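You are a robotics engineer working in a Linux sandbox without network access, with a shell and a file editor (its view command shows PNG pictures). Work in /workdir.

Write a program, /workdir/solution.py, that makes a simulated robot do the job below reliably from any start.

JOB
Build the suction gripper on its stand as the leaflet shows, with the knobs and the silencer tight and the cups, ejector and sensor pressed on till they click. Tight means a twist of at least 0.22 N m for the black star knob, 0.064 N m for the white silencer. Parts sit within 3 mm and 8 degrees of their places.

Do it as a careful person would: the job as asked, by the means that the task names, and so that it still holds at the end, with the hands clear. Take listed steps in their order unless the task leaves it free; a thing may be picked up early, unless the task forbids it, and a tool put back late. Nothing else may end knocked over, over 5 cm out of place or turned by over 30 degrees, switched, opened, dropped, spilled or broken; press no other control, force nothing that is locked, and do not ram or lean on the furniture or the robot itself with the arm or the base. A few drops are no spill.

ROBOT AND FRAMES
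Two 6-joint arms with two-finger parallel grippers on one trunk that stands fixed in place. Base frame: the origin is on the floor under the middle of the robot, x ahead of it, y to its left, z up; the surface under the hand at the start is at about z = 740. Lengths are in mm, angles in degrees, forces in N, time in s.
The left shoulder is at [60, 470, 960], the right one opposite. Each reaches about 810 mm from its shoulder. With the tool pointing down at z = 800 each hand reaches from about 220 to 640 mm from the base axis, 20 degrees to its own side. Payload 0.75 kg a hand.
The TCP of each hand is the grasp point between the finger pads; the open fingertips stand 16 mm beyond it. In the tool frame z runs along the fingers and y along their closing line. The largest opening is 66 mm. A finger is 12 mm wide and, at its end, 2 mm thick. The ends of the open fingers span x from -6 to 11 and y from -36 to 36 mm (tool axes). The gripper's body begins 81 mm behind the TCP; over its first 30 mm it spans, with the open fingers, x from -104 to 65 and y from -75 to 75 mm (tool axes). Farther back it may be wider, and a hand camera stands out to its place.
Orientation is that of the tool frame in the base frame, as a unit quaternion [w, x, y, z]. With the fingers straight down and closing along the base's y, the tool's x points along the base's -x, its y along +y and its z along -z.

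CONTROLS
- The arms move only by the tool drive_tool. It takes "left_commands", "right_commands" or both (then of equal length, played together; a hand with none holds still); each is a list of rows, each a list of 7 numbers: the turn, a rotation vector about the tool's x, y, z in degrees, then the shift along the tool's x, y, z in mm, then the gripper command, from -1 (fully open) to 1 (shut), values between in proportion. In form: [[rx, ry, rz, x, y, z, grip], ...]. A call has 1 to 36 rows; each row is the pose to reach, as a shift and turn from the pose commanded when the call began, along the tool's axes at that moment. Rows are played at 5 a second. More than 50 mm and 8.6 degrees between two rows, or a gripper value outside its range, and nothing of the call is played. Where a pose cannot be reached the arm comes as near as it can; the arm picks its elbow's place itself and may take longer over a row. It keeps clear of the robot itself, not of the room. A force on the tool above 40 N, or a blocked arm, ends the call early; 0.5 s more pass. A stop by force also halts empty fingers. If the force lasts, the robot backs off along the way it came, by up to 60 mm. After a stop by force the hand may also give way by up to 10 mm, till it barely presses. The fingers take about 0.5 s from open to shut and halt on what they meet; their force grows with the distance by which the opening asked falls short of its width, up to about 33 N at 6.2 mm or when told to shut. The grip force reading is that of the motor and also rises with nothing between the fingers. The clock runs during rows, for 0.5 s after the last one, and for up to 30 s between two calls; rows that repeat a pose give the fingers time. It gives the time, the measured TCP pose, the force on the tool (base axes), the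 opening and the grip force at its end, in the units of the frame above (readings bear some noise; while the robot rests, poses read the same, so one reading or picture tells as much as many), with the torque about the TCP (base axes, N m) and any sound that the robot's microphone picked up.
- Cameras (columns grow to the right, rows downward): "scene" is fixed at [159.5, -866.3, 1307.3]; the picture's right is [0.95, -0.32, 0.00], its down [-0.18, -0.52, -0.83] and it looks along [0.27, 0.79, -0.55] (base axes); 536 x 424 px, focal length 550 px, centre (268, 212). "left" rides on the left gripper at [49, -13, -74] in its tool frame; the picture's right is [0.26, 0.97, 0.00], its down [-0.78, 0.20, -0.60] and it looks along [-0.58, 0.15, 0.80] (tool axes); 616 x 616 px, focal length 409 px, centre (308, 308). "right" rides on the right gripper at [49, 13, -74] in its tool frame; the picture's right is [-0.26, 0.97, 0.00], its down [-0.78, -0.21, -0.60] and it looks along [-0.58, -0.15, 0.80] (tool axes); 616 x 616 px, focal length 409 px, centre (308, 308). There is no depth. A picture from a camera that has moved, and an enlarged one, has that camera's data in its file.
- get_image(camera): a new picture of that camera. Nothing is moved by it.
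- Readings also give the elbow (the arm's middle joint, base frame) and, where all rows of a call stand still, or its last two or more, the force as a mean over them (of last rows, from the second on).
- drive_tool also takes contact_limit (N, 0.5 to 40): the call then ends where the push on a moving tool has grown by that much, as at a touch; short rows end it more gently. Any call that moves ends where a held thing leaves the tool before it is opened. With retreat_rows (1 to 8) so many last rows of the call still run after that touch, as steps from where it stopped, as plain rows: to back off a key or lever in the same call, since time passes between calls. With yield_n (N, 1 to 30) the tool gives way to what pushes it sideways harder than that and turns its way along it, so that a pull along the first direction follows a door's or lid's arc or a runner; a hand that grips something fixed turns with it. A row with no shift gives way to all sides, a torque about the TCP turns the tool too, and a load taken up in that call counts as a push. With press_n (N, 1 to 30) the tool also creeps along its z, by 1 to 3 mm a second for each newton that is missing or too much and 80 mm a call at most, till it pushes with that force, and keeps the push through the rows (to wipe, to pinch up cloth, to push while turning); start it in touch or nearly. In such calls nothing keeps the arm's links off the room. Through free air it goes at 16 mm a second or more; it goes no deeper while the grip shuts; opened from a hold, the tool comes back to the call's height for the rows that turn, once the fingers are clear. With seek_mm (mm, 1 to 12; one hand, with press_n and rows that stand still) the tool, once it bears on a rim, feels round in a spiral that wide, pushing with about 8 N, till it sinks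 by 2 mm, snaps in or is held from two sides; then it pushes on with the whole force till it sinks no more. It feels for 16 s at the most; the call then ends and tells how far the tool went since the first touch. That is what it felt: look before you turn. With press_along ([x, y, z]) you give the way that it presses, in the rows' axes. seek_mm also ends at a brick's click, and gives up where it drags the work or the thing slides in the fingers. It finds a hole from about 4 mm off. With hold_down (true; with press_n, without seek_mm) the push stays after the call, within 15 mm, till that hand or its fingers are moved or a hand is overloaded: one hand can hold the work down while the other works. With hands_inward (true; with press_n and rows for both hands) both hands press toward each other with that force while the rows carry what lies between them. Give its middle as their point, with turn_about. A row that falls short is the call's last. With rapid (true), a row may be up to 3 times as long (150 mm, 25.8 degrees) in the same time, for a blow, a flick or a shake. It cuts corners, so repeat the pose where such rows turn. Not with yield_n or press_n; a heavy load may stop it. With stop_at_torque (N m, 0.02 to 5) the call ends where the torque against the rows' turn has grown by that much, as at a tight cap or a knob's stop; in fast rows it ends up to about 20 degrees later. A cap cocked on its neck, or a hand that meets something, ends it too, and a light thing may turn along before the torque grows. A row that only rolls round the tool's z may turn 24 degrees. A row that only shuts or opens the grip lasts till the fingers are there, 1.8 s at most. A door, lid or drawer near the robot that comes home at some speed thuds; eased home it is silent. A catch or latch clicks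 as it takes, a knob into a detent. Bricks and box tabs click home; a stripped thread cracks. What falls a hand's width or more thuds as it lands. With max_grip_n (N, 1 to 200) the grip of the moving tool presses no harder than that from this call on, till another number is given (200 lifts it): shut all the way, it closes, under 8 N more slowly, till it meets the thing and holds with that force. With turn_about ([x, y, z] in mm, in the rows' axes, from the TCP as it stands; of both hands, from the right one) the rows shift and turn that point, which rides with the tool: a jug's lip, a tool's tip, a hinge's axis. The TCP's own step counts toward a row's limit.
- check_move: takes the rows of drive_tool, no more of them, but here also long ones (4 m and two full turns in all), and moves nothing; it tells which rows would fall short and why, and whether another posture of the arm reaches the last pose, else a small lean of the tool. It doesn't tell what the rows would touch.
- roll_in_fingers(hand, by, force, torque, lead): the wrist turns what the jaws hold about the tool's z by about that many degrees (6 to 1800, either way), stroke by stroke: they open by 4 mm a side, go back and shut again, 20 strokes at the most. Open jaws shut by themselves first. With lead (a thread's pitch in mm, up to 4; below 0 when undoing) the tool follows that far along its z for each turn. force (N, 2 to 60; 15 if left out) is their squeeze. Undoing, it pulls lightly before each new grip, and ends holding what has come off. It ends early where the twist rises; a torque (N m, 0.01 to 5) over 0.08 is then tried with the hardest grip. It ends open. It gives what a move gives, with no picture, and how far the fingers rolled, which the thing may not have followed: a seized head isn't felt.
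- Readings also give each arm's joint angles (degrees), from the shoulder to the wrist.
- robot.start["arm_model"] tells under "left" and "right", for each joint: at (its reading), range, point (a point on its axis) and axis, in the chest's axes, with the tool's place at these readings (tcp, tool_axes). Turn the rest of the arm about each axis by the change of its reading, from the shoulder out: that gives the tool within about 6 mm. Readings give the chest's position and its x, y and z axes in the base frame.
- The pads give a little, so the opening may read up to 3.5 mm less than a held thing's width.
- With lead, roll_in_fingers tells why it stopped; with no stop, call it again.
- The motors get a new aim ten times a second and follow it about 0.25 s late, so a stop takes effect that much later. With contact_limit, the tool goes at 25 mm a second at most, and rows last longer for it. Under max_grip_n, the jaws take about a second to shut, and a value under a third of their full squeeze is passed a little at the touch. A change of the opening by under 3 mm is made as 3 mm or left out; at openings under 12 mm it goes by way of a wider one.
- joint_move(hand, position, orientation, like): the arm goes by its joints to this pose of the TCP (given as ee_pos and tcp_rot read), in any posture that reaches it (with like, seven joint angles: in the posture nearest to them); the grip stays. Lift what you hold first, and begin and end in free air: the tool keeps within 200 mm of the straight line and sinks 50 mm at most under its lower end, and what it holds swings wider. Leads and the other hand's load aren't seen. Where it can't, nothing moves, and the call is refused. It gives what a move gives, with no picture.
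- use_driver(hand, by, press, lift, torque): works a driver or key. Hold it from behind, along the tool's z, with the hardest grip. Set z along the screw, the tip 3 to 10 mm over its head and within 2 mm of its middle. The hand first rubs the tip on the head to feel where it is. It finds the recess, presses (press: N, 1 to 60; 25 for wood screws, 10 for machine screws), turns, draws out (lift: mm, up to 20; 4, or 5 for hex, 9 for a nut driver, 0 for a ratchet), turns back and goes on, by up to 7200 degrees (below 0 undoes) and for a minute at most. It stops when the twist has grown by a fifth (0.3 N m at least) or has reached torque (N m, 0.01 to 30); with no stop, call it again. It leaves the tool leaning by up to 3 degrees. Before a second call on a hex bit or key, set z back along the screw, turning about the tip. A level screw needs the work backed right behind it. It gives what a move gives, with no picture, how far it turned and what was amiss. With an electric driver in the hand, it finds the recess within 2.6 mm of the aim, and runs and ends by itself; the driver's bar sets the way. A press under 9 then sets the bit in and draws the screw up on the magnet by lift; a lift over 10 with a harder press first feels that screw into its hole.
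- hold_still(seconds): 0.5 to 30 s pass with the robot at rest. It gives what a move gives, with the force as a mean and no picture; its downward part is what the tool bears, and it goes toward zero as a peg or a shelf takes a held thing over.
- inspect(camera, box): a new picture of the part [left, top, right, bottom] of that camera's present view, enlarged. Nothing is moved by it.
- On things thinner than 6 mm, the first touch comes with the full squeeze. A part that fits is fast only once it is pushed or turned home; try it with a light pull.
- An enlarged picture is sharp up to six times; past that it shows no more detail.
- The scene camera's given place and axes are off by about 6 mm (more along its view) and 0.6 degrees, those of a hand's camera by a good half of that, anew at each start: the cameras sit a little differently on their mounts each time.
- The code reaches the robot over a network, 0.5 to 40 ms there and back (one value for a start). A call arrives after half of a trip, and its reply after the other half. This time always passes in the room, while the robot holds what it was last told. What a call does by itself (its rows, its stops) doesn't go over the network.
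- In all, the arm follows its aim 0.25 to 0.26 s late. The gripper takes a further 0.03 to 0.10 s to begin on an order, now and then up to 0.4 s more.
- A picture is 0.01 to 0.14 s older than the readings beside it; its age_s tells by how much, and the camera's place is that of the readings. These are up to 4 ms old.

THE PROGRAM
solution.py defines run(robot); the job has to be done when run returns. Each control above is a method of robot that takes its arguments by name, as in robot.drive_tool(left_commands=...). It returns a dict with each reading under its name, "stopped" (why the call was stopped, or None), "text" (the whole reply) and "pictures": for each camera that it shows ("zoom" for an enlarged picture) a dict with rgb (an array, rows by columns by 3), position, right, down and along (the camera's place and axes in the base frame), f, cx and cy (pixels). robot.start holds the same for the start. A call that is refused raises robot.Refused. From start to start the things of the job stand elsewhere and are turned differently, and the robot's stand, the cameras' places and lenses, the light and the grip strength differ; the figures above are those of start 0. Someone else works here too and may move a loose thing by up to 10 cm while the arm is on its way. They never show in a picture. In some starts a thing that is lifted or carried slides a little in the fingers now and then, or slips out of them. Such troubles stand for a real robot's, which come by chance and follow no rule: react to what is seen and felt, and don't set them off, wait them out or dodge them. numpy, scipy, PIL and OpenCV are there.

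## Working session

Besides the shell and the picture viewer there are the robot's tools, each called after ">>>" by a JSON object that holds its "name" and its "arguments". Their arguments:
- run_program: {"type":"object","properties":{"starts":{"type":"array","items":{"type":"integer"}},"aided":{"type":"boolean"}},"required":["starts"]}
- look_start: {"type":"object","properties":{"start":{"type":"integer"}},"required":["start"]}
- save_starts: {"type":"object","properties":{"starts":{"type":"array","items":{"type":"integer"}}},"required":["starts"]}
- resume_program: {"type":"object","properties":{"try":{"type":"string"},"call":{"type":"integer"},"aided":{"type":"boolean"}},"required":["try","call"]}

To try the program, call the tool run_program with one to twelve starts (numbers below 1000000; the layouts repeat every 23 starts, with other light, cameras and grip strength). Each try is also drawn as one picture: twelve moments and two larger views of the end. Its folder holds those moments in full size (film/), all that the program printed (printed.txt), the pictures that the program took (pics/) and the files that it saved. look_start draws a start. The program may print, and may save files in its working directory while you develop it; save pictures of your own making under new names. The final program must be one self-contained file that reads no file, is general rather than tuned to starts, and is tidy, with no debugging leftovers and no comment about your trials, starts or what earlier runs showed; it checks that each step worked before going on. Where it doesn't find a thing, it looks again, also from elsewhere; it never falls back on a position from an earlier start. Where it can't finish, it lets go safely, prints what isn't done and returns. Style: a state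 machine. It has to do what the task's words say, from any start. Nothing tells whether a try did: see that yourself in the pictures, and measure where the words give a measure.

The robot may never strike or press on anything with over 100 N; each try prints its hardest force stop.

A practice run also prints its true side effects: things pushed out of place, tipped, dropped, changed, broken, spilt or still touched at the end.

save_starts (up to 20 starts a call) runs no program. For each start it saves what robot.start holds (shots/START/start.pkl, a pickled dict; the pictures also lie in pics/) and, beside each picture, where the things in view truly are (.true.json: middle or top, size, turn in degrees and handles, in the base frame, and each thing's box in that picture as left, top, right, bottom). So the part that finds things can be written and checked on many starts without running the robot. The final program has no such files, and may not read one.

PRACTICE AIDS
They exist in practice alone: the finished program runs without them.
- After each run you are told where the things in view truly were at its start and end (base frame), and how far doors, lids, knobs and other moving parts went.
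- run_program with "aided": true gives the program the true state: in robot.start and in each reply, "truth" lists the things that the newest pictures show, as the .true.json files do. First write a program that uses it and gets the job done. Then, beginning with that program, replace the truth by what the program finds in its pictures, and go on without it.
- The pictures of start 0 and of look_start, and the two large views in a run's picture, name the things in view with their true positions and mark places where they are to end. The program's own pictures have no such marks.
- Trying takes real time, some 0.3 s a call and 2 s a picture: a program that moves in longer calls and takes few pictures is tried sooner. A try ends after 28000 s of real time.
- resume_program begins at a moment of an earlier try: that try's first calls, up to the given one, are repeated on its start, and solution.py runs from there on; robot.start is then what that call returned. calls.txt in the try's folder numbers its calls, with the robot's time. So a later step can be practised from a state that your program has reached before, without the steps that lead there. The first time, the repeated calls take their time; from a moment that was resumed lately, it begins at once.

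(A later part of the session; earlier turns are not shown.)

```bash
cd /workdir/dev && cat p9_job.py
```

```text
# ---------------------------------------------------------------- the job

# Turns to run down, the grip in N while doing so, and the rise of torque in N m that shows tightness.
# A firm grip on the silencer can lever the ejector out of its catch, so it is kept for the last twist.
THREADS = {"knob": (6.1, 25, 0.26), "silencer": (3.0, 4, 0.085)}
SQUEEZE = 25  # a grip that tightens a thread and slips before it is harmed
BITE = 18  # fingers that slip on a tight part walk off it, so they turn no farther at a time near the thread's end
FEED = 7.0  # the push that makes the hand follow a thread, in N
PUSHES = (7, 13, 19, 26, 31)
# How high over a seat the fingertips press, and their opening. Under the silencer, the ejector is first seated, then latched.
TOPS = {"sensor": [(44, 0)], "ejector": [(26, 12)], "silencer": [(34, 0), (3, 40)], "cup": [(29, 0)]}
ASTRAY = 4.0  # a part that is this far to the side of its seat has skidded off it
ASIDES = 8  # the most parts that are put aside
PATIENCE = 9  # setbacks in a row, after which the work is given up


class Setback(Exception):
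    """A step has not had the outcome that it should have."""


def require(condition, trouble):
    if not condition:
        raise Setback(trouble)


def star_turns(kind):
    """The turns about its axis in which a part is tried when it is fitted to a picture."""
    return [spin(z=yaw) for yaw in ((0, 20, -20) if kind == "knob" else (0,))]


def next_aim(misses):
    """The sideways offset that is likeliest to find a hole, given the tracks along which a part has skidded on its rim."""
    grid = np.array(list(itertools.product(np.linspace(-3.6, 3.6, 25), repeat=2)))
    belief = (1 + norm(grid, axis=1) ** 2 / 4) ** -2.5
    for miss in misses:
        belief *= 1 - 0.9 * np.exp(-norm(grid[:, None] - miss, axis=-1) ** 2).max(1)
    return grid[(np.exp(-norm(grid[:, None] - grid, axis=-1) ** 2) @ belief).argmax()]


class Job:
    def __init__(self, robot):
        self.robot, self.microphone = robot, Microphone()
        self.troubles = Setback, robot.Refused, ValueError, IndexError  # the last two come of fits and paths that break down
        self.arms = [Arm(robot, side, self.microphone) for side in ("left", "right")]
        self.world = World(shift(*np.mean([arm.chain.shoulder for arm in self.arms], axis=0)))
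        self.active = None  # the arm that is out of its parking place
        self.seat = self.part = self.move = None
        self.origin = self.goal = self.target = None  # the part's pose at its pick and at its goal, and the tool's pose there
        self.offset = None  # of the load from its goal, as last seen
        self.misses = []  # series of offsets at which the part has met the rim of its seat
        self.to_go = None  # degrees that a thread has left to turn; None when nothing is left to tighten
        self.failed_state, self.failures, self.searches = None, 0, 0
        self.clearing, self.asides = False, 0  # whether the part is only being put aside, and how many have been

    def step(self, state):
        """Runs one state and gives the next one."""
        try:
            return getattr(self, state)()
        except self.troubles as trouble:
            print(f"{self.seat.name if self.seat else 'stand'}, {state}: {trouble}")
            self.failed_state = state
            return "recover"

    # ---- moving

    def park(self, arm):
        place = arm.chain.shoulder + (230, 0, 120)
        arm.follow(route(arm, arm.solve(facing(arm, place)), self.world.obstacles()))
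        self.active = None

    def go(self, arm, tool):
        """Takes an arm to a tool pose through free air, once the other arm is out of the way."""
        goal = arm.solve(tool)
        if np.isnan(goal[0]):
            return False
        if self.active not in (None, arm):
            self.park(self.active)
        self.active = arm
        tries = 1 if arm.stretch(tool) < STIFF else 3
        return any(arm.follow(route(arm, goal, self.world.obstacles())) for _ in range(tries))

    def view_from(self, arm, tools):
        """A picture from the first of the tool poses that is within reach and clear of everything."""
        obstacles, points = self.world.obstacles(), carried_points(arm)
        for tool in tools:
            if arm.stretch(tool) < STIFF and np.isfinite(arm.solve(tool)[0]) and room(obstacles, apply(tool, points), 25.0) >= 25:
                self.go(arm, tool)
                return arm.picture()
        return None

    # ---- getting to know the table

    def locate_stand(self):
        world = self.world
        views = [HandView(arm, self.robot.start["pictures"][arm.side]) for arm in self.arms]
        for arm in sorted(self.arms, key=lambda arm: -abs(arm.tool[1, 3])):
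            self.park(arm)
        places = [(arm, np.array([x, y * np.sign(arm.chain.shoulder[1]), TABLE]))
                  for x, y in ((420, 100), (420, 300), (330, 0), (520, 200)) for arm in self.arms]
        while views or places:
            if not views:
                arm, place = places.pop(0)
                views.append(self.view_from(arm, [viewpoint(arm, place, 430, lean) for lean in (0, 10, 20)]))
            view = views.pop(0)
            fit = view and find_stand(view)
            if fit:
                place = view.camera @ fit.place
                world.stand = pose((*place[:2, 3], TABLE), turn(heading(place[:3, 0]) * EZ))
                for arm in self.arms:
                    arm.bound = world.stand[1, 3] + TABLE_END + 40
                return "calibrate"
        return "finish"

    def calibrate(self):
        world = self.world
        for arm in self.arms:
            for distance, lean, roll, sway in ((340, 0, 0, 0), (240, 0, 70, 0), (260, 0, 0, 22), (240, 20, 0, 0),
                                               (260, 0, 0, -22), (240, 0, -70, 0), (280, -22, 0, 0)):
                beam = apply(world.stand, BEAM * EZ)
                view = self.view_from(arm, [viewpoint(arm, beam, distance + 4 * more, lean + more, roll, sway)
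                                            for more in range(0, 50, 6)])
                fit = view and find_stand(view)
                if fit:
                    world.sights.append((view, fit))
                    world.calibrate()
            own = [view for view, _ in world.sights if view.arm is arm]
            if len(own) < 3:
                return "finish"
            arm.seen_mount = find_mount(own)
            world.calibrate()
            world.balance(own)
        views, world.sights = [view for view, _ in world.sights], []
        world.find_leaflet(views[::2])
        for view in views:
            world.observe(view)
        return "survey"

    def survey(self, done=lambda: False):
        """Looks at the table from above until every cell that can be shown has been seen; each search looks from elsewhere."""
        world, other = self.world, self.searches
        for arm in sorted(self.arms, key=lambda arm: arm is not self.active):
            side = np.sign(arm.chain.shoulder[1])
            tools = [facing(arm, arm.chain.shoulder + (*turn(-side * angle * EZ)[:2, 0] * radius, 110 - 25 * other), lean, roll)
                     for angle in range(-5 * other, 61, 12) for radius in (230, 330, 430, 520)
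                     for lean in (-22, 0) for roll in (0, 60, -60)]
            tools = np.array([tool for tool in tools if np.isfinite(arm.solve(tool)[0]) and tool[0, 3] < 560])
            view = HandView(arm, self.robot.start["pictures"][arm.side])
            free = np.uint8(~view.hidden(view.bodies(), 22))
            shows = []
            for camera in tools @ arm.mount:
                pixels, sight = view.project(apply(inv(camera), CELLS)), camera[:3, 3] - CELLS
                near = norm(sight, axis=-1) < np.minimum(620, 1.6 * sight[..., 2])
                shows.append(near & view.inside(pixels, 22) & (view.sample(free, pixels) > 0))
            shows = np.array(shows) & (side * CELLS[..., 1] > -20) & world.wanted()
            tries = np.zeros(world.seen.shape, int)
            while not done():
                gains = (shows & ~world.seen & (tries < 3)).sum((1, 2))
                if gains.max() < 12:
                    break
                best = gains.argmax()
                tries += shows[best]
                shows[best] = False
                view = self.view_from(arm, [tools[best]])
                if view:
                    world.observe(view)
        return "choose"

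    # ---- taking a part

    def planner(self, part, without=(), seats=()):
        return Planner(self.world, self.arms, part, self.world.obstacles([part, *without], seats), 0.4 * self.failures)

    def plan(self):
        """The next move of the chosen part."""
        planner = self.planner(self.part)
        return planner.aside() if self.clearing else planner.to_seat(self.seat)

    def in_the_way(self):
        """A loose part that has to be put aside now, so that it or a neighbour can be taken when its turn comes."""
        world, seats, gone = self.world, [], []
        for step_seats in STEPS:
            seats += [seat for seat in step_seats if seat.name not in world.fitted]
            parts = [part for part in world.loose if any(seat.kind == part.kind for seat in step_seats)]
            for part in parts:
                if self.planner(part, gone, seats).can_pick():
                    continue
                near = sorted(world.loose, key=lambda other: norm(other.middle - part.middle))
                count = next((count for count in range(1, 6) if self.planner(part, near[:count]).can_pick()), 0)
                if count and self.planner(near[count - 1]).aside():
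                    return near[count - 1]
            gone += parts
        return None

    def choose(self):
        """Takes the first step of the leaflet that is not done, and pairs its seats with the loose parts."""
        world = self.world
        seats = next(filter(None, ([seat for seat in seats if seat.name not in world.fitted] for seats in STEPS)), None)
        if seats is None:
            return "finish"
        self.seat, self.part = seats[0], self.in_the_way() if self.asides < ASIDES else None
        self.clearing = self.part is not None
        if self.clearing:
            self.asides += 1
            return "approach"
        seats = [seat for seat in seats if seat.kind == self.seat.kind]
        parts = [part for part in world.loose if part.kind == self.seat.kind and part.setbacks < 3 + 2 * self.searches]
        if not parts:
            return "search"
        moves = [[planner.to_seat(seat, direct=True) for seat in seats] for planner in map(self.planner, parts)]
        costs = np.array([[min(move.cost, 8) if move else 8 for move in row] for row in moves])
        costs = costs + [[2 * part.setbacks + np.clip(part.doubt / 300 - 2.5, 0, 3)] for part in parts]
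        part, seat = min(zip(*linear_sum_assignment(costs)), key=lambda pair: costs[pair])
        self.seat, self.part = seats[seat], parts[part]
        return "approach"

    def sight_part(self, view, reach):
        """Refines the place of the chosen part by a close picture."""
        part = self.part
        turns = star_turns(part.kind)[:None if reach > 5 else 1]
        others, guess = view.bodies(self.world.furniture()), inv(view.camera) @ part.place
        fit = track(view, SHAPES[part.kind], guess, [0.4, 0.4, 10, 6, 6, 1.5], others, level_frame(part), reach, turns)
        if fit.support < 0.6 and abs(self.world.off_plate(part.middle)) < 40:  # it may lean on the plate's edge
            leaning = track(view, SHAPES[part.kind], guess, [8, 8, 10, 6, 6, 3], others, level_frame(part), reach)
            fit = leaning if leaning.support > 0.7 else fit
        note("part", view, fit)
        if part.kind == "ejector" and is_reversed(view, fit.place, others):
            say("REVERSED")
            part.place = view.camera @ fit.place @ REVERSAL
            return reach > 5 and self.sight_part(view, 5.0)
        if fit.support < 0.45:
            return False
        say("moved", step_vector(inv(part.place @ level_frame(part)) @ view.camera @ fit.place @ level_frame(part)))
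        place = view.camera @ fit.place
        part.place = place if part.kind in (*PERIODS, "knob") else nearest_twin(part.kind, place, part.place)
        if part not in self.world.loose:
            self.world.loose.append(part)
        return True

    def approach(self):
        """Takes a close look at the part on the way to it."""
        part = self.part
        move = self.plan()
        require(move, "no grasp is within reach")
        arm, pick = move.arm, part.place @ move.pick
        arm.opening = OPEN
        ways = (170, 140, 200) if part.kind == "arm" else (100, 70, 130)
        view = self.view_from(arm, [pick @ shift(z=-way) for way in ways]
                              + [viewpoint(arm, part.middle, 240, lean) for lean in range(0, 50, 8)])
        require(view, "there is no place to look from")
        self.world.observe(view)
        if not self.sight_part(view, 10.0):
            self.world.loose = [each for each in self.world.loose if each is not part]
            raise Setback("the part is not where it was")
        move = self.plan()
        require(move, "no grasp is within reach")
        self.move = move
        return "grasp"

    def grasp(self):
        part, move, arm = self.part, self.move, self.move.arm
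        arm.opening, up = move.openings[0], upward(part.place)
        require(self.go(arm, shift(*move.grasp.rise * up) @ part.place @ move.pick), "the way to the part is blocked")
        require(self.sight_part(arm.picture(), 5.0), "the part is not where it was")
        pick = part.place @ move.pick
        require(arm.settle(shift(*(move.grasp.rise - 6) * up) @ pick, -unit(up)), "the hand does not settle over the part")
        require(arm.descend(pick, nudges=2, up=up) < 3.5, "the fingers do not get down to the part")
        arm.set_opening(0, max_grip_n=200)
        say("closed", arm.width, step_vector(inv(pick) @ arm.tool))
        require(move.grasp.least < arm.width < move.grasp.width + 3 + move.grasp.skew / 6, "the fingers have missed the part")
        self.world.loose.remove(part)
        self.origin = pick @ inv(move.put)
        arm.load = Part(part.kind, inv(move.put))
        self.misses, self.to_go = [], int(360 * THREADS[part.kind][0]) if part.kind in SCREWED else None
        require(arm.advance(RISE * up), "the part does not lift")
        return "align"

    # ---- putting it in its place

    def measure_load(self, view):
        load, arm = view.arm.load, view.arm
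        others, pads = view.bodies(self.world.furniture()), inv(load.place) @ shift(*self.move.grasp.pad)
        spread = [0.7, 1.5, 10 if load.kind == "knob" else 1.5, 2.5, 0.4, 3]
        fit = track(view, arm.load_solids, inv(arm.mount) @ load.place, spread, others, pads, 5.0)
        if fit.support < 0.75:
            note("load0", view, fit)
< truncated lines 288-371 >
...d off its seat")
        if seat.kind in PRESSED:
            return "press"
        require(short < 9, "the part does not go down")
        return "release"

    def press(self):
        self.move.arm.push_home(PUSHES[:3])
        return "thumb" if self.microphone.unsnapped else "release"

    def thumb(self):
        """Presses with the fingertips on the top of a part that would rather slide in the fingers."""
        arm = self.move.arm
        if arm.load:
            arm.set_opening(self.move.openings[1])
            arm.load = None
        for top, opening in TOPS[self.seat.kind]:
            touch = shift(*apply(self.goal, top * EZ) - apply(self.target, TIP)) @ self.target
            if self.microphone.unsnapped:
                arm.advance(EZ * max(touch[2, 3] + 18 - arm.tool[2, 3], 8))
                arm.set_opening(opening)
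                require(arm.settle(shift(z=14) @ touch, -EZ), "the hand does not settle over the part")
                arm.descend(shift(z=2) @ touch, 3.0)
                arm.push_home(PUSHES)
        require(not self.microphone.unsnapped, "the part does not click")
        arm.advance(EZ * 12)
        return "release"

    def straddle(self):
        """Brings the fingertips over the ejector on both sides of the silencer, after the ejector has come unsnapped."""
        top, opening = TOPS["silencer"][-1]
        holds = [tool_down(top * EZ, yaw) @ spin(y=lean) @ shift(*-TIP)
                 for lean in (0, 6, -6, 12, -12, 20, -20, 28, -28) for yaw in (90, -90)]
        seat = self.world.seat_pose(self.seat)
        reachable = [(arm, hold) for hold in holds for arm in self.arms if arm.stretch(shift(z=50) @ seat @ hold) < STIFF
                     and np.isfinite(arm.solve(np.array([seat @ hold, shift(z=50) @ seat @ hold]))).all()]
        require(reachable, "the ejector is out of reach")
        arm, hold = reachable[0]
        self.move.arm, self.move.openings, arm.opening = arm, (opening, opening), opening
        require(self.go(arm, shift(z=50) @ seat @ hold), "the way is blocked")
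        self.goal = self.measure_seat(arm.picture())
        self.target = self.goal @ hold
        require(arm.settle(shift(z=42) @ self.target, -EZ, 2.0), "the hand does not settle over the part")
        return "thumb"

    def strokes(self, hold):
        """Joint paths, a degree apart, of the clockwise turns round the seat's axis that begin with a tool pose in the seat."""
        path = self.move.arm.solve(np.array([self.goal @ spin(z=-angle) @ hold for angle in range(720)]))
        return np.split(path, np.flatnonzero(~(abs(np.diff(path, axis=0)).max(1) < 8)) + 1)

    def regrip(self, path, first, stride, grip):
        """Lets go, turns the hand along a stroke's path to a point of it and takes hold there; gives the rest of the path."""
        arm, start = self.move.arm, self.move.arm.forward(path[first])
        arm.relax()
        arm.set_opening(self.move.grasp.width + 14)
        say("let go", (inv(arm.tool) @ self.goal)[:3, 3])
        nearest = abs(path - arm.joints).sum(1).argmin()
        back = path[np.int32(np.linspace(nearest, first, abs(nearest - first) + 2))]
        require(arm.play(arm.between(arm.command, back[0] + arm.lag(back[0]), 6.0)), "the hand is blocked")
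        require(arm.trace(back, stride), "the hand is blocked")
        say("regrip miss", (arm.tool - start)[:3, 3])
        for _ in range(6):
            if norm((arm.tool - start)[:3, 3] * (1, 1, 0.6)) > 1.6:
                arm.nudge(path[first])
                say("settled miss", (arm.tool - start)[:3, 3])
        require(norm((arm.tool - start)[:3, 3]) < 4.5, "the hand does not settle round the part")
        arm.relax(FEED / 2)
        arm.set_opening(0, max_grip_n=grip)
        say("gripped", (inv(arm.tool) @ self.goal)[:3, 3])
        require(arm.width > self.move.grasp.least, "the fingers have missed the part")
        return path[first:]

    def screw(self):
        """Runs the part down in long strokes, and near the thread's end in short bites, until two in a row meet the twist."""
        move, arm = self.move, self.move.arm
        _, running, rise = THREADS[self.seat.kind]
        stride = int(np.clip(100 / max(abs(move.grasp.lean), 1), 5, 20))
        full = max(self.strokes(shift(z=1) @ move.put), key=len)
        centred = arm.solve(arm.forward(full) @ shift(x=move.grasp.pad[0] - 2.5))  # with the part in the middle of the pads
        path, readings, tight = [], [], 0
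        if arm.load:
            arm.set_opening(0, max_grip_n=running)
            level = (inv(self.goal) @ arm.tool @ arm.load.place)[2, 3]
            path = self.strokes(shift(z=level - 2) @ inv(arm.load.place))[0]
        while tight < 2:
            require(self.to_go > -700, "the thread does not come to an end")
            near_end = tight or self.to_go < 2 * BITE
            grip = 200 if self.to_go <= -120 else SQUEEZE if near_end else running
            if near_end:
                path = self.regrip(np.where(np.isnan(centred), full, centred), max(len(full) - BITE, 0) // 2, stride, grip)
            elif len(path) <= BITE:
                path = self.regrip(full, 0, stride, grip)
            count = BITE if near_end else min(max(self.to_go - 126, BITE), len(path) - 1)
            if count <= BITE:
                arm.trace(path[:count + 1], 6, FEED)
                readings.append(arm.twist)
                friction = np.clip(np.median(readings), 0.11, 0.15)
                tight = tight + 1 if grip >= SQUEEZE and arm.twist > friction + rise else 0
            elif not arm.trace(path[:count + 1], stride, FEED, stop_at_torque=0.3):
                count = max(BITE, int(abs(path - arm.joints).sum(1).argmin()))
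                path = []
            path, self.to_go = path[count:], self.to_go - count
            say("bite", self.to_go, arm.twist, (inv(arm.tool) @ self.goal)[:3, 3], (arm.command - arm.joints)[5])
            require(arm.width > move.grasp.least, "the fingers have slipped off the part")
            self.failures = 0
            if tight < 2 and (self.microphone.unsnapped or arm.load and move.grasp.turn_cost > RETAKE):
                return "release"
        self.to_go = None
        return "release"

    def retake(self):
        """Takes hold again of a part that is on its thread but not tight."""
        move = self.planner(self.part).to_turn()
        require(move, "no grasp is within reach")
        self.move, arm = move, move.arm
        arm.opening = move.grasp.width + 14
        require(self.go(arm, shift(z=RISE + 5) @ move.goal @ move.put), "the way is blocked")
        self.goal = nearest_twin(self.part.kind, self.measure_seat(arm.picture()), move.goal)
        self.target = self.goal @ move.put
        require(arm.settle(shift(z=RISE - 4) @ self.target, -EZ), "the hand does not settle over the part")
        require(arm.descend(shift(z=1) @ self.target) < 3.5, "the fingers do not get down to the part")
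        return "screw"

    def release(self):
        move, arm, part = self.move, self.move.arm, self.part
        arm.relax()
        arm.set_opening(max(move.openings[1], arm.width + 4))
        part.place = nearest_twin(part.kind, self.world.seat_pose(self.seat) if move.seated else move.goal, self.goal)
        arm.load = None
        arm.advance(EZ * max(self.target[2, 3] + move.grasp.rise - arm.tool[2, 3], 5))
        if not move.seated:
            return "check_spot"
        return "thumb" if self.microphone.unsnapped and part.kind in PRESSED else "verify"

    def check_spot(self):
        self.part.doubt = 1000
        require(self.sight_part(self.move.arm.picture(), 8.0), "the part is not where it was put")
        if not self.clearing:
            return "approach"
        self.failures = 0
        return "choose"

    def verify(self):
        """Makes sure that the part sits on its seat, from other sides too if the first picture leaves a doubt."""
        part, world, arm = self.part, self.world, self.move.arm
        for roll in (None, 0, 70, -70):
            view = arm.picture() if roll is None else self.view_from(
                arm, [viewpoint(arm, part.middle, 200, lean, roll) for lean in range(10, 60, 6)])
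            if view is None:
                continue
            seat = nearest_twin(part.kind, self.measure_seat(view), part.place)
            fit = track(view, CLOSE[part.kind], inv(view.camera) @ seat, [1, 1, 15 if part.kind == "knob" else 2, 1, 1, 2],
                        view.bodies(world.furniture()), reach=3.0, variants=star_turns(part.kind))
            note("seated", view, fit)
            offset = inv(seat) @ view.camera @ (on_its_hole(view, fit.place) if part.kind == "arm" else fit.place)
            say("VERIFY", step_vector(offset))
            shown = fit.support > 0.55 and fit.count > 15
            if part.kind == "spring":
                shown = shows_spring(view, inv(view.camera) @ seat)
            if shown and part.kind == "silencer" and self.microphone.unsnapped:
                return "straddle"
            if shown and self.to_go is not None:
                return "retake"
            between_ribs = part.kind != "arm" or offset[2, 3] < 2.2 and norm(turn_vector(offset)) < 3.5
            if shown and norm(offset[:3, 3]) < 3.5 and between_ribs:
                part.place = part.place @ offset
                world.fitted[self.seat.name] = part
                self.failures = self.searches = 0
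                return "choose"
        raise Setback("the part is not on its seat")

    # ---- when something has gone wrong

    def recover(self):
        """Gets the hand clear after a setback and decides where to take the work up again."""
        arm, move, failed = self.active, self.move, self.failed_state
        self.failures += 1
        if self.failures > PATIENCE + 3 or self.seat is None:
            return "finish"
        if failed == "thumb" and self.failures < 4:
            return "thumb"
        if failed in ("screw", "retake", "straddle") and self.failures < PATIENCE:
            return "release"
        at_seat = failed in ("insert", "press", "screw")
        if arm and arm.load and (failed == "screw" or arm.width < move.grasp.least):
            if at_seat:
                return "release"
            self.part.place, arm.load = arm.tool @ arm.load.place, None
        if arm:
            if not arm.load:
                arm.set_opening(max(arm.opening, arm.width + 12))
            arm.advance(EZ * (self.seat.entry + 10 if at_seat else 30))
        if arm and arm.load:
            if self.failures % 3 == 0 or self.failures >= PATIENCE:
                move.goal, move.seated, move.openings = self.origin, False, move.openings[:1] * 2
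            return "align"
        if self.failures >= PATIENCE:
            return "finish"
        part = self.part
        if part is None:
            return "choose"
        part.doubt, part.setbacks = np.inf, part.setbacks + 1
        over_seat = part.middle[2] > TABLE + BEAM and norm((part.middle - self.world.seat_pose(self.seat)[:3, 3])[:2]) < 60
        fastened = failed in ("verify", "thumb") if part.kind in SCREWED else failed == "verify" and part.kind in PRESSED
        return "look_at_seat" if over_seat and not fastened else "look_round"

    def free_arm(self, place):
        """The arm that is best placed to look at a place, with its fingers set to open."""
        arm = min(self.arms, key=lambda arm: norm(arm.chain.shoulder - place) - 100 * (arm is self.active))
        arm.opening = OPEN
        return arm

    def look_at_seat(self):
        """A lost part may have dropped onto its seat. If it rests askew there or needs fastening, it is taken hold of again."""
        part, seat, world = self.part, self.seat, self.world
        world.loose = [each for each in world.loose if each is not part]
        part.place = nearest_twin(part.kind, world.seat_pose(seat), part.place)
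        if self.failed_state == "align" and part.kind not in SCREWED + PRESSED:
            return "verify"
        arm = self.free_arm(part.middle)
        for roll in (0, 70, -70):
            view = self.view_from(arm, [viewpoint(arm, part.middle, 170, lean, roll) for lean in range(10, 60, 6)])
            if view is None:
                continue
            guess, others = inv(view.camera) @ part.place, view.bodies(world.furniture())
            for height in np.linspace(0, seat.entry, 3):
                fit = track(view, CLOSE[part.kind], guess @ shift(z=height), [15, 15, 10, 5, 5, 5], others, reach=10.0,
                            variants=star_turns(part.kind))
                offset = inv(guess) @ fit.place
                note("fallen", view, fit)
                say("FALLEN", step_vector(offset))
                if fit.count < 30 or fit.support < 0.75:
                    continue
                if part.kind in SCREWED and norm(offset[:2, 3]) < 3 and offset[2, 3] < seat.entry - 2.5:
                    return "retake"  # it is on its thread, and lifting it could pull out what carries it
                part.place = part.place @ offset
                world.loose.append(part)
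                return "approach"
        return "look_round"

    def look_round(self):
        """Looks from above at the table round the place where the part was last known to be."""
        place = np.r_[self.part.middle[:2], TABLE]
        arm = self.free_arm(place)
        for roll in (50, -50):
            view = self.view_from(arm, [viewpoint(arm, place, 300 + 3 * lean, lean, roll) for lean in range(0, 60, 6)])
            if view:
                self.world.observe(view)
        return "choose"

    def search(self):
        self.searches += 1
        if self.searches > 3:
            print(f"No part was found for the {self.seat.name}.")
            return "finish"
        self.world.seen[:] = False
        return self.survey(lambda: any(part.kind == self.seat.kind and not part.setbacks for part in self.world.loose))

    def finish(self):
        """Lets down what is still held, and takes the hands clear."""
        for arm in sorted(self.arms, key=lambda arm: arm is not self.active):
            try:
                if arm.load:
                    arm.advance(EZ * (TABLE - apply(arm.tool, carried_points(arm))[:, 2].min()), contact_limit=10)
                    arm.set_opening(arm.width + 12)
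                    arm.load = None
                    arm.advance(EZ * RISE)
                self.park(arm)
            except self.troubles as trouble:
                print(f"The {arm.side} hand cannot be taken clear: {trouble}")
        return "report"

    def report(self):
        undone = [seat.name for seats in STEPS for seat in seats if seat.name not in self.world.fitted]
        print("Not done: " + ", ".join(undone) + "." if undone else "The suction gripper is built.")
        return "done"


def run(robot):
    job, state = Job(robot), "locate_stand"
    while state != "done":
        state = job.step(state)
```

View /workdir/m.png

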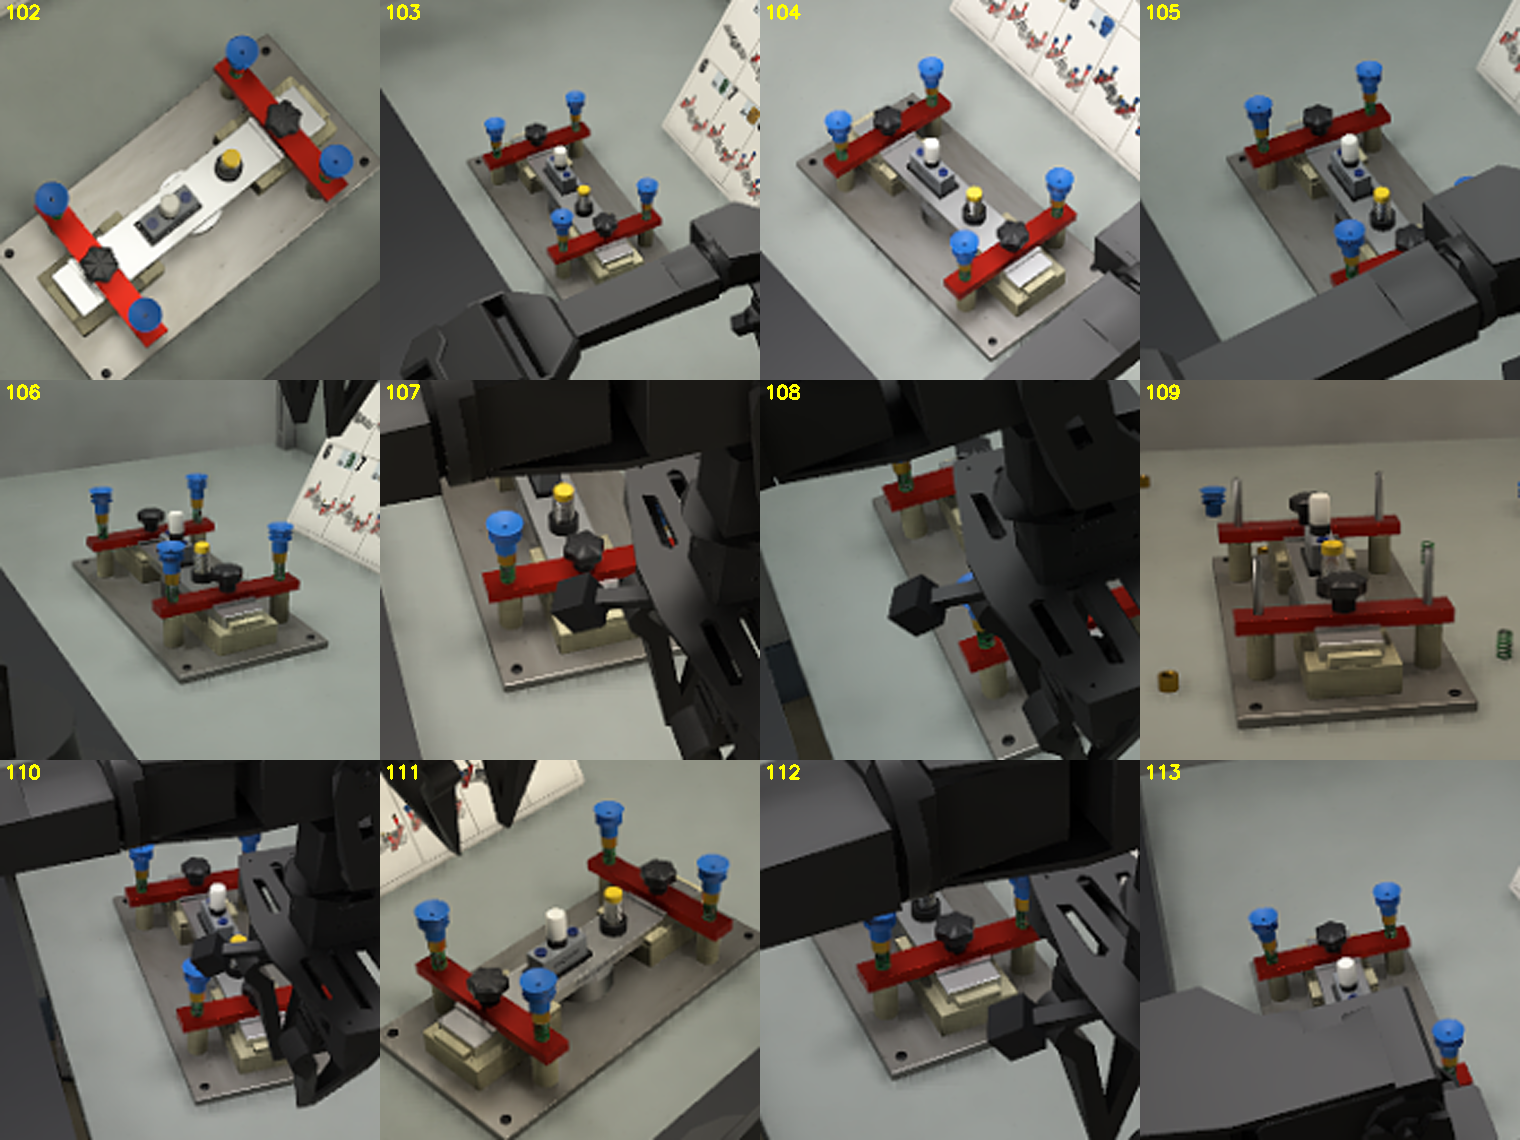

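```bash
cd /workdir/dev && sed -n 286,374p p9_job.py
```

```text
        if fit.support < 0.75:
            note("load0", view, fit)
            slides = [shift(*-way * view.tool[2, :3]) @ spin(y=tilt) for way in (0, 8, -8) for tilt in (0, 12, -12)]
            slid = track(view, arm.load_solids, inv(arm.mount) @ load.place, [1, 10, 2, 6, 0.5, 6], others, pads, 6.0, slides)
            fit = slid if slid.support > fit.support + 0.08 else fit
        note("load", view, fit)
        say("in hand", step_vector(arm.mount @ fit.place @ self.move.put))
        if fit.support > 0.5:
            load.place = arm.mount @ (on_its_hole(view, fit.place) if load.kind == "arm" and self.move.seated else fit.place)
        require(fit.support > 0.5 or not self.move.seated, "the part does not show in the fingers")

    def measure_seat(self, view):
        """The seat's pose as this picture shows it: first the whole stand is fitted, then what carries the seat."""
        world, seat, load = self.world, self.seat, view.arm.load
        held = [self.part.body if load is None else (view.arm.load_solids, view.tool @ load.place)]
        fitted = [part.body for part in world.fitted.values()]
        fit = track(view, STAND, inv(view.camera) @ world.stand, [0.3, 0.3, 0.3, 2, 2, 1.5], view.bodies(held + fitted),
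                    inv(world.stand) @ world.seat_pose(seat), 6.0)
        note("stand", view, fit)
        require(fit.support > 0.4 or fit.expected < 120, "the stand is not where it was")
        drift = view.camera @ fit.place @ inv(world.stand) if fit.support > 0.4 and fit.count > 25 else np.eye(4)
        say("drift", step_vector(inv(world.seat_pose(seat)) @ drift @ world.seat_pose(seat)))
        base = world.fitted.get(seat.base)
        solids, place = (CLOSE[base.kind], base.place) if base else (ON_BEAM, world.stand)
        others = [(STAND if base else CRADLE, drift @ world.stand)]
        others += [(SHAPES[part.kind], drift @ part.place) for part in world.fitted.values() if part is not base]
        fit = track(view, solids, inv(view.camera) @ drift @ place, [0.3, 0.3, 0.8, 1.5, 1.5, 0.4], view.bodies(held + others),
                    shift(*seat.place[:3, 3]), 4.0)
        note("base", view, fit)
        say("base", step_vector(inv(drift @ place @ seat.place) @ view.camera @ fit.place @ seat.place))
        return (view.camera @ fit.place if fit.count > 12 else drift @ place) @ seat.place

    def measure(self):
        """Looks at the load and at its goal; gives the load's offset from the goal, in the base frame."""
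        move, arm = self.move, self.move.arm
        require(arm.width > move.grasp.least, "the part has left the fingers")
        view = arm.picture()
        self.measure_load(view)
        held = view.tool @ arm.load.place
        self.goal = nearest_twin(arm.load.kind, self.measure_seat(view) if move.seated else move.goal, held)
        self.target = self.goal @ inv(arm.load.place)
        self.offset = (held - self.goal)[:3, 3]
        say("OFFSET", self.offset, turn_vector(held @ inv(self.goal)))
        return self.offset

    def align(self):
        move, arm = self.move, self.move.arm
        entry = self.seat.entry if move.seated else 0.0
        require(self.go(arm, shift(z=entry + HOVER) @ move.goal @ move.put), "the way is blocked")
        self.measure()
        if not move.seated:
            return "set_down"
        aim = next_aim(self.misses)
        for attempt in range(4):
            require(arm.settle(shift(*aim, entry + 6) @ self.target, -EZ, 0.8), "the hand does not settle over the seat")
            if norm(self.measure()[:2] - aim) < 0.9 + 0.25 * attempt:
                break
        return "insert"

    def set_down(self):
        arm = self.move.arm
        require(arm.settle(shift(z=HOVER - 4) @ self.target, -EZ, 3.0), "the hand does not settle over the table")
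        arm.descend(shift(z=-1.5) @ self.target, 3.0, 1)
        say("down miss", (arm.tool - self.target)[:3, 3])
        return "release"

    def insert(self):
        """Lowers the part; where it comes down on a rim, it is lifted to be aimed a little to the side."""
        seat, arm = self.seat, self.move.arm
        aimed = self.offset
        self.microphone.unsnapped |= seat.kind in PRESSED
        arm.descend(shift(z=seat.entry - 6) @ self.target, 3.0, 0)
        touched = self.measure()
        if touched[2] > seat.entry - 2.5 and norm(touched[:2]) < ASTRAY:
            arm.advance(-4 * EZ, 2.0)
            self.measure()
        if self.offset[2] > seat.entry - 2.5 or norm(self.offset[:2]) >= ASTRAY:
            self.misses.append(np.linspace(aimed + np.clip((touched - aimed) / 2, -1, 1), self.offset, 3)[:, :2])
            require(len(self.misses) % 6, "the part does not go on")
            arm.advance(EZ * HOVER)
            return "align"
        if seat.kind in SCREWED:
            return "screw"
        short = arm.descend(self.target, nudges=1)
        say("insert miss", (arm.tool - self.target)[:3, 3])
        require(norm((arm.tool - self.target)[:2, 3]) < ASTRAY + 2.5, "the part has skidded off its seat")
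        if seat.kind in PRESSED:
            return "press"
        require(short < 9, "the part does not go down")
```

```bash
cd /workdir/dev && cat p4_arm.py
```

```text
# ---------------------------------------------------------------- moving an arm

OPEN = 66.0  # widest opening of the fingers
REACH = 596.0  # farthest that the wrist is sent from the shoulder
STIFF = 584.0  # beyond this, the joints' friction can read as a force that stops a move
MARGINS = np.array([3, 0.6, 3, 3, 3, 3])  # kept from the ends of each joint's range
SLACK = np.array([0.3, 0.5, 0.55, 0.2, 0.25, 0.25])  # how far friction lets each joint trail its command
STIFFNESS = np.array([43, 265, 227, 10, 37, 10])  # of each joint, in N m per radian
HAND_BALLS = np.array([(0, 36, 0, 40), (0, -36, 0, 40), (0, 40, -50, 48), (0, -40, -50, 48), (0, 52, -92, 52), (0, -52, -92, 52),
                       (43, 0, -92, 57), (-92, 0, -132, 58), (0, 0, -140, 62), (0, 0, -200, 62)])  # middles and radii


class Microphone:
    """Follows by ear whether a push fit has yet to click, or has popped out again."""

    def __init__(self):
        self.unsnapped = False

    def listen(self, reply):
        for sound in re.findall("pop|click|snap", str(reply.get("heard"))):
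            self.unsnapped = sound == "pop"


class Arm:
    """One arm with its fingers and its camera. Poses are true ones; joint angles are those that the motors read."""

    def __init__(self, robot, side, microphone):
        self.robot, self.side, self.microphone = robot, side, microphone
        self.chain = Chain(robot.start["arm_model"][side], np.round(robot.start["chest position"]))
        self.offsets = np.zeros(6)  # true joint angles minus read ones
        self.bound = np.inf  # how far to the left the hand may go
        self.take(robot.start)
        self.given_mount = inv(self.chain.forward(self.joints)) @ View(robot.start["pictures"][side]).read
        self.mount = self.seen_mount = self.given_mount  # the camera in the tool frame
        self.gains = np.ones(3)
        self.command = self.joints
        self.sense = np.zeros(6)  # the way that each joint moved last
        self.opening = OPEN
        self.load = None  # the part in the fingers, placed in the tool frame

    def take(self, reply):
        self.reply = reply
        self.microphone.listen(reply)
        w, x, y, z = reply[self.side + "_tcp_rot"]
        self.position = reply[self.side + "_ee_pos"]
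        self.joints = self.chain.inverse(pose(self.position, Rotation.from_quat([x, y, z, w]).as_matrix()))
        read = np.array(reply[self.side + "_joint angles"])[JOINTS]
        if not abs(self.joints - read).max() < 1:
            self.joints = read
        self.width = reply[self.side + "_grip_width"]
        return reply

    def forward(self, joints):
        return self.chain.forward(joints + self.offsets)

    @property
    def tool(self):
        return self.forward(self.joints)

    @property
    def load_solids(self):
        return squashed(self.load.kind, self.width, self.load.place[1, :3])

    def stretch(self, tools):
        """Distance from the shoulder to the wrist."""
        return norm(tools[..., :3, 3] + tools[..., :3, :3] @ self.chain.wrist - self.chain.shoulder, axis=-1)

    def in_the_clear(self, joints):
        """Whether the hand keeps clear of the bench that carries the arms, of its own arm's foot and of the wall."""
        tools = self.chain.forward(joints)
        x, y, z = np.moveaxis(tools[..., :3, :3] @ HAND_BALLS[:, :3].T + tools[..., :3, 3:] - self.chain.shoulder[:, None], -2, 0)
        gaps = [np.hypot(np.maximum(out - extent, 0), z - np.clip(z, bottom, top))
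                for out, (extent, bottom, top) in ((x, BENCH), (np.hypot(x, y), FOOT))]
        return np.all(np.minimum.reduce([*gaps, self.bound - self.chain.shoulder[1] - y]) > HAND_BALLS[:, 3], axis=-1)

    def solve(self, tools):
        """Joint angles for tool poses; NaN where the arm would come too near to one of its limits."""
        joints = self.chain.inverse(tools) - self.offsets
        free = np.all((joints > self.chain.limits[:, 0] + MARGINS) & (joints < self.chain.limits[:, 1] - MARGINS), axis=-1)
        free &= (joints[..., 4] > 8) & (joints[..., 2] < 162) & (abs(joints[..., 3]) < 110)
        free &= (abs(joints[..., 5]) < 100) | (joints[..., 4] < 100)
        free &= (self.stretch(tools) < REACH) & self.in_the_clear(joints)
        return np.where(free[..., None], joints, np.nan)

    def lag(self, joints):
        """How far the command has to lead each joint, against friction and the arm's weight."""
        leverage = max(0.0, norm((self.chain.links(joints)[1] - self.chain.shoulder)[:2]) - 300) / 275
        return self.sense * SLACK + leverage * np.array([0, 0.35 * self.sense[1] - 0.75, 0, 0, 0, 0])

    def recover_command(self, share=1.0):
        """Infers the command that the robot holds from where its joints have come to rest."""
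        self.command = self.command + share * (self.joints + self.lag(self.joints) - self.command)

    def play(self, commands, **options):
        """Sends joint commands, one for each row, in as few calls as the rows allow."""
        commands = list(commands)
        while commands:
            origin, rows = inv(self.chain.forward(self.command)), []
            while commands and len(rows) < 36 and (not rows or norm(rows[-1][:3]) < 158):
                last = commands.pop(0)
                rows.append([*map(float, step_vector(origin @ self.chain.forward(last))), 1 - 2 * self.opening / OPEN])
            self.take(self.robot.drive_tool(**{self.side + "_commands": rows}, **options))
            self.command = last
            if self.reply["stopped"]:
                self.command, self.sense = self.joints, np.zeros(6)
                return False
        return True

    def between(self, start, end, speed):
        """Joint commands from start to end that begin and finish gently; speed is in mm a row."""
        tools = self.chain.forward(np.linspace(start, end, 9))
        steps = np.array([step_vector(inv(a) @ b) for a, b in zip(tools, tools[1:])])
        length = 8 * max(norm(steps[:, 3:], axis=1).max() / speed, norm(steps[:, :3], axis=1).max() / 6.5)
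        shares = np.linspace(0, 1, int(1.5 * length) + 2)[1:, None]
        return list(start + (end - start) * shares ** 2 * (3 - 2 * shares))

    def follow(self, waypoints):
        """Moves through joint waypoints and comes to rest; the last of several legs goes slowly."""
        commands, last, command = [], self.joints, self.command
        for joints in waypoints:
            moving, final = abs(joints - last) > 0.3, joints is waypoints[-1]
            self.sense = np.where(moving, np.sign(joints - last), self.sense)
            speed = 22.0 if final and self.forward(joints)[2, 3] < TABLE + 150 else 45.0
            commands += self.between(command, joints + self.lag(joints), speed)
            commands += commands[-1:] * (5 if final else 2)
            last, command = joints, commands[-1]
        arrived = self.play(commands)
        if arrived:
            self.recover_command(moving)
        return arrived

    def settle(self, target, direction, tolerance=0.9):
        """Comes to rest on the target, with every joint arriving the way it will go on along the direction."""
        goal, before = (self.chain.inverse(shift(*-back * direction) @ target) - self.offsets for back in (0, 3))
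        motion = 6 * (goal - before)
        if np.isnan(motion).any():
            return False
        sense = np.where(motion < -0.1, -1.0, 1.0)
        wind = sense * np.maximum(abs(motion), 0.7)
        for attempt in range(6):
            self.sense = -sense
            commands = self.between(self.command, goal - wind + self.lag(goal), 30.0)
            self.sense = sense
            commands += commands[-1:] + [goal - wind * share + self.lag(goal) for share in (0.6, 0.3, 0.1, 0, 0, 0)]
            arrived = self.play(commands)
            miss = self.tool[:3, 3] - target[:3, 3]
            if not arrived and self.stretch(target) < STIFF:
                return False
            self.recover_command(arrived * (0.6 if attempt else 0.9))
            if arrived and norm(np.cross(miss, direction)) < tolerance * (1 + 0.1 * attempt) and abs(miss @ direction) < 3.5:
                return True
        return norm(miss) < 4

    def advance(self, way, speed=6.0, **options):
        """Shifts the tool in a straight line; joints that turn back take up their slack, idle ones are relaxed."""
        shares = np.linspace(0, 1, int(norm(way) / speed) + 2)
        path = self.chain.inverse(np.array([shift(*way * share) @ self.tool for share in shares]))
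        path = path[np.isfinite(path[:, 0])]
        motion, command = path[-1] - path[0], self.command - self.lag(self.joints)
        self.sense = np.where(abs(motion) > 0.012 * norm(way), np.sign(motion), np.clip(self.sense, -0.3, 0.3))
        commands = list(command + self.lag(self.joints) + path[1:] - path[0]) or [self.command]
        return self.play(commands + commands[-1:] * 2, **options)

    def descend(self, target, speed=5.0, nudges=1, up=EZ):
        """Goes down in a straight line to the height of a tool pose; gives how far above it the tool has stayed."""
        for attempt in range(1 + nudges):
            short = self.tool[2, 3] - target[2, 3]
            if short < 0.7 or not self.advance(-up * (min(short, 3.0) if attempt else short), speed):
                break
        return self.tool[2, 3] - target[2, 3]

    def nudge(self, goal):
        """Brings the joints to nearby angles without a wind-up, and more gently those that have overshot."""
        short = np.clip((goal - self.joints) / 0.25, -1, 1)
        self.sense = np.where(short * self.sense < 0, 0.3, 0.6) * short
        if self.play(np.linspace(self.command, goal + self.lag(goal), 3)[[1, 2, 2, 2]]):
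            self.recover_command(0.7 * ((abs(short) == 1) & (short * (goal - self.joints) > 0)))

    def bearing(self, force):
        """How far beyond its place each joint has to be sent, by its softness, for the tool to bear straight down."""
        levers = self.forward(self.joints + np.eye(6))[:, 2, 3] - self.tool[2, 3]
        return -force * levers * np.degrees(1) ** 2 / 1000 / STIFFNESS

    def relax(self, force=0.0):
        """Takes back whatever the command asks beyond carrying the arm's weight and bearing down with a force."""
        self.sense = np.zeros(6)
        self.play(np.linspace(self.command, self.joints + self.lag(self.joints) + self.bearing(force), 4)[1:])

    def push_home(self, forces):
        """Bears straight down harder and harder until it clicks."""
        start, beyond, last = self.command, self.bearing(1.0), 0
        for force in forces:
            ramp = [*np.linspace(last, force, 6)[1:], force, force, force]
            if not self.microphone.unsnapped or not self.play(start + np.outer(ramp, beyond)):
                break
            last = force
        self.relax()

    def trace(self, path, stride, force=0.0, **options):
        """Follows a path of joint angles, with a row for every so many of its points, and bears down with a force."""
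        commands, path = [], path[np.int32(np.linspace(0, len(path) - 1, (len(path) - 2) // stride + 2))]
        beyond = self.bearing(force)
        for last, joints in zip([path[0], *path], path):
            self.sense = np.clip((joints - last) / 0.2, -1, 1)
            commands.append(joints + self.lag(joints) + beyond)
        return self.play(commands[1:] + commands[-1:], rapid=True, **options)

    @property
    def twist(self):
        """The torque on the tool against a clockwise roll, in N m."""
        return -self.tool[:3, 2] @ self.reply[self.side + "_moment"]

    def set_opening(self, opening, **options):
        self.opening = float(np.clip(opening, 0, OPEN))
        self.play([self.command] * 2, **options)

    def picture(self):
        return HandView(self, self.robot.get_image(camera=self.side)["pictures"][self.side])


class HandView(View):
    """A picture of a hand's camera, with the state of the arm that took it."""

    def __init__(self, arm, picture):
        super().__init__(picture, arm.gains)
        self.arm, self.width = arm, arm.width
        self.joints = arm.chain.inverse(pose(arm.position, (self.read @ inv(arm.given_mount))[:3, :3]))
        if not abs(self.joints - arm.joints).max() < 3:
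            self.joints = arm.joints
        self.fingers = finger_tips(self.width + 2) + finger_roots(self.width)

    @property
    def tool(self):
        return self.arm.forward(self.joints)

    @property
    def camera(self):
        return self.tool @ self.arm.mount

    def bodies(self, things=()):
        """The fingers and the given (solids, pose) things of the base frame, in the camera's frame."""
        to_camera = inv(self.camera)
        return [(self.fingers, inv(self.arm.mount))] + [(solids, to_camera @ place) for solids, place in things]

    def hidden(self, bodies, margin):
        """Mask of the pixels that lie on the bodies or within a margin of them."""
        grid = np.stack(np.meshgrid(*(np.arange(1.5, side, 4) for side in self.size)), axis=-1)
        mask = np.uint8(self.cast(bodies, grid.reshape(-1, 2)) >= 0).reshape(grid.shape[:2])
        mask = cv2.resize(mask, tuple(self.size), interpolation=cv2.INTER_NEAREST)
        return cv2.dilate(mask, cv2.getStructuringElement(cv2.MORPH_ELLIPSE, (2 * margin + 1,) * 2)) > 0

    def pixels(self, points):
        return self.project(apply(inv(self.camera), points))

    def on_level(self, pixels, height):
        """Where the rays through the pixels meet a level plane."""
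        camera = self.camera
        rays = self.rays(pixels) @ camera[:3, :3].T
        return camera[:3, 3] + rays * (height - camera[2, 3]) / np.minimum(rays[..., 2:], -1e-3)
```

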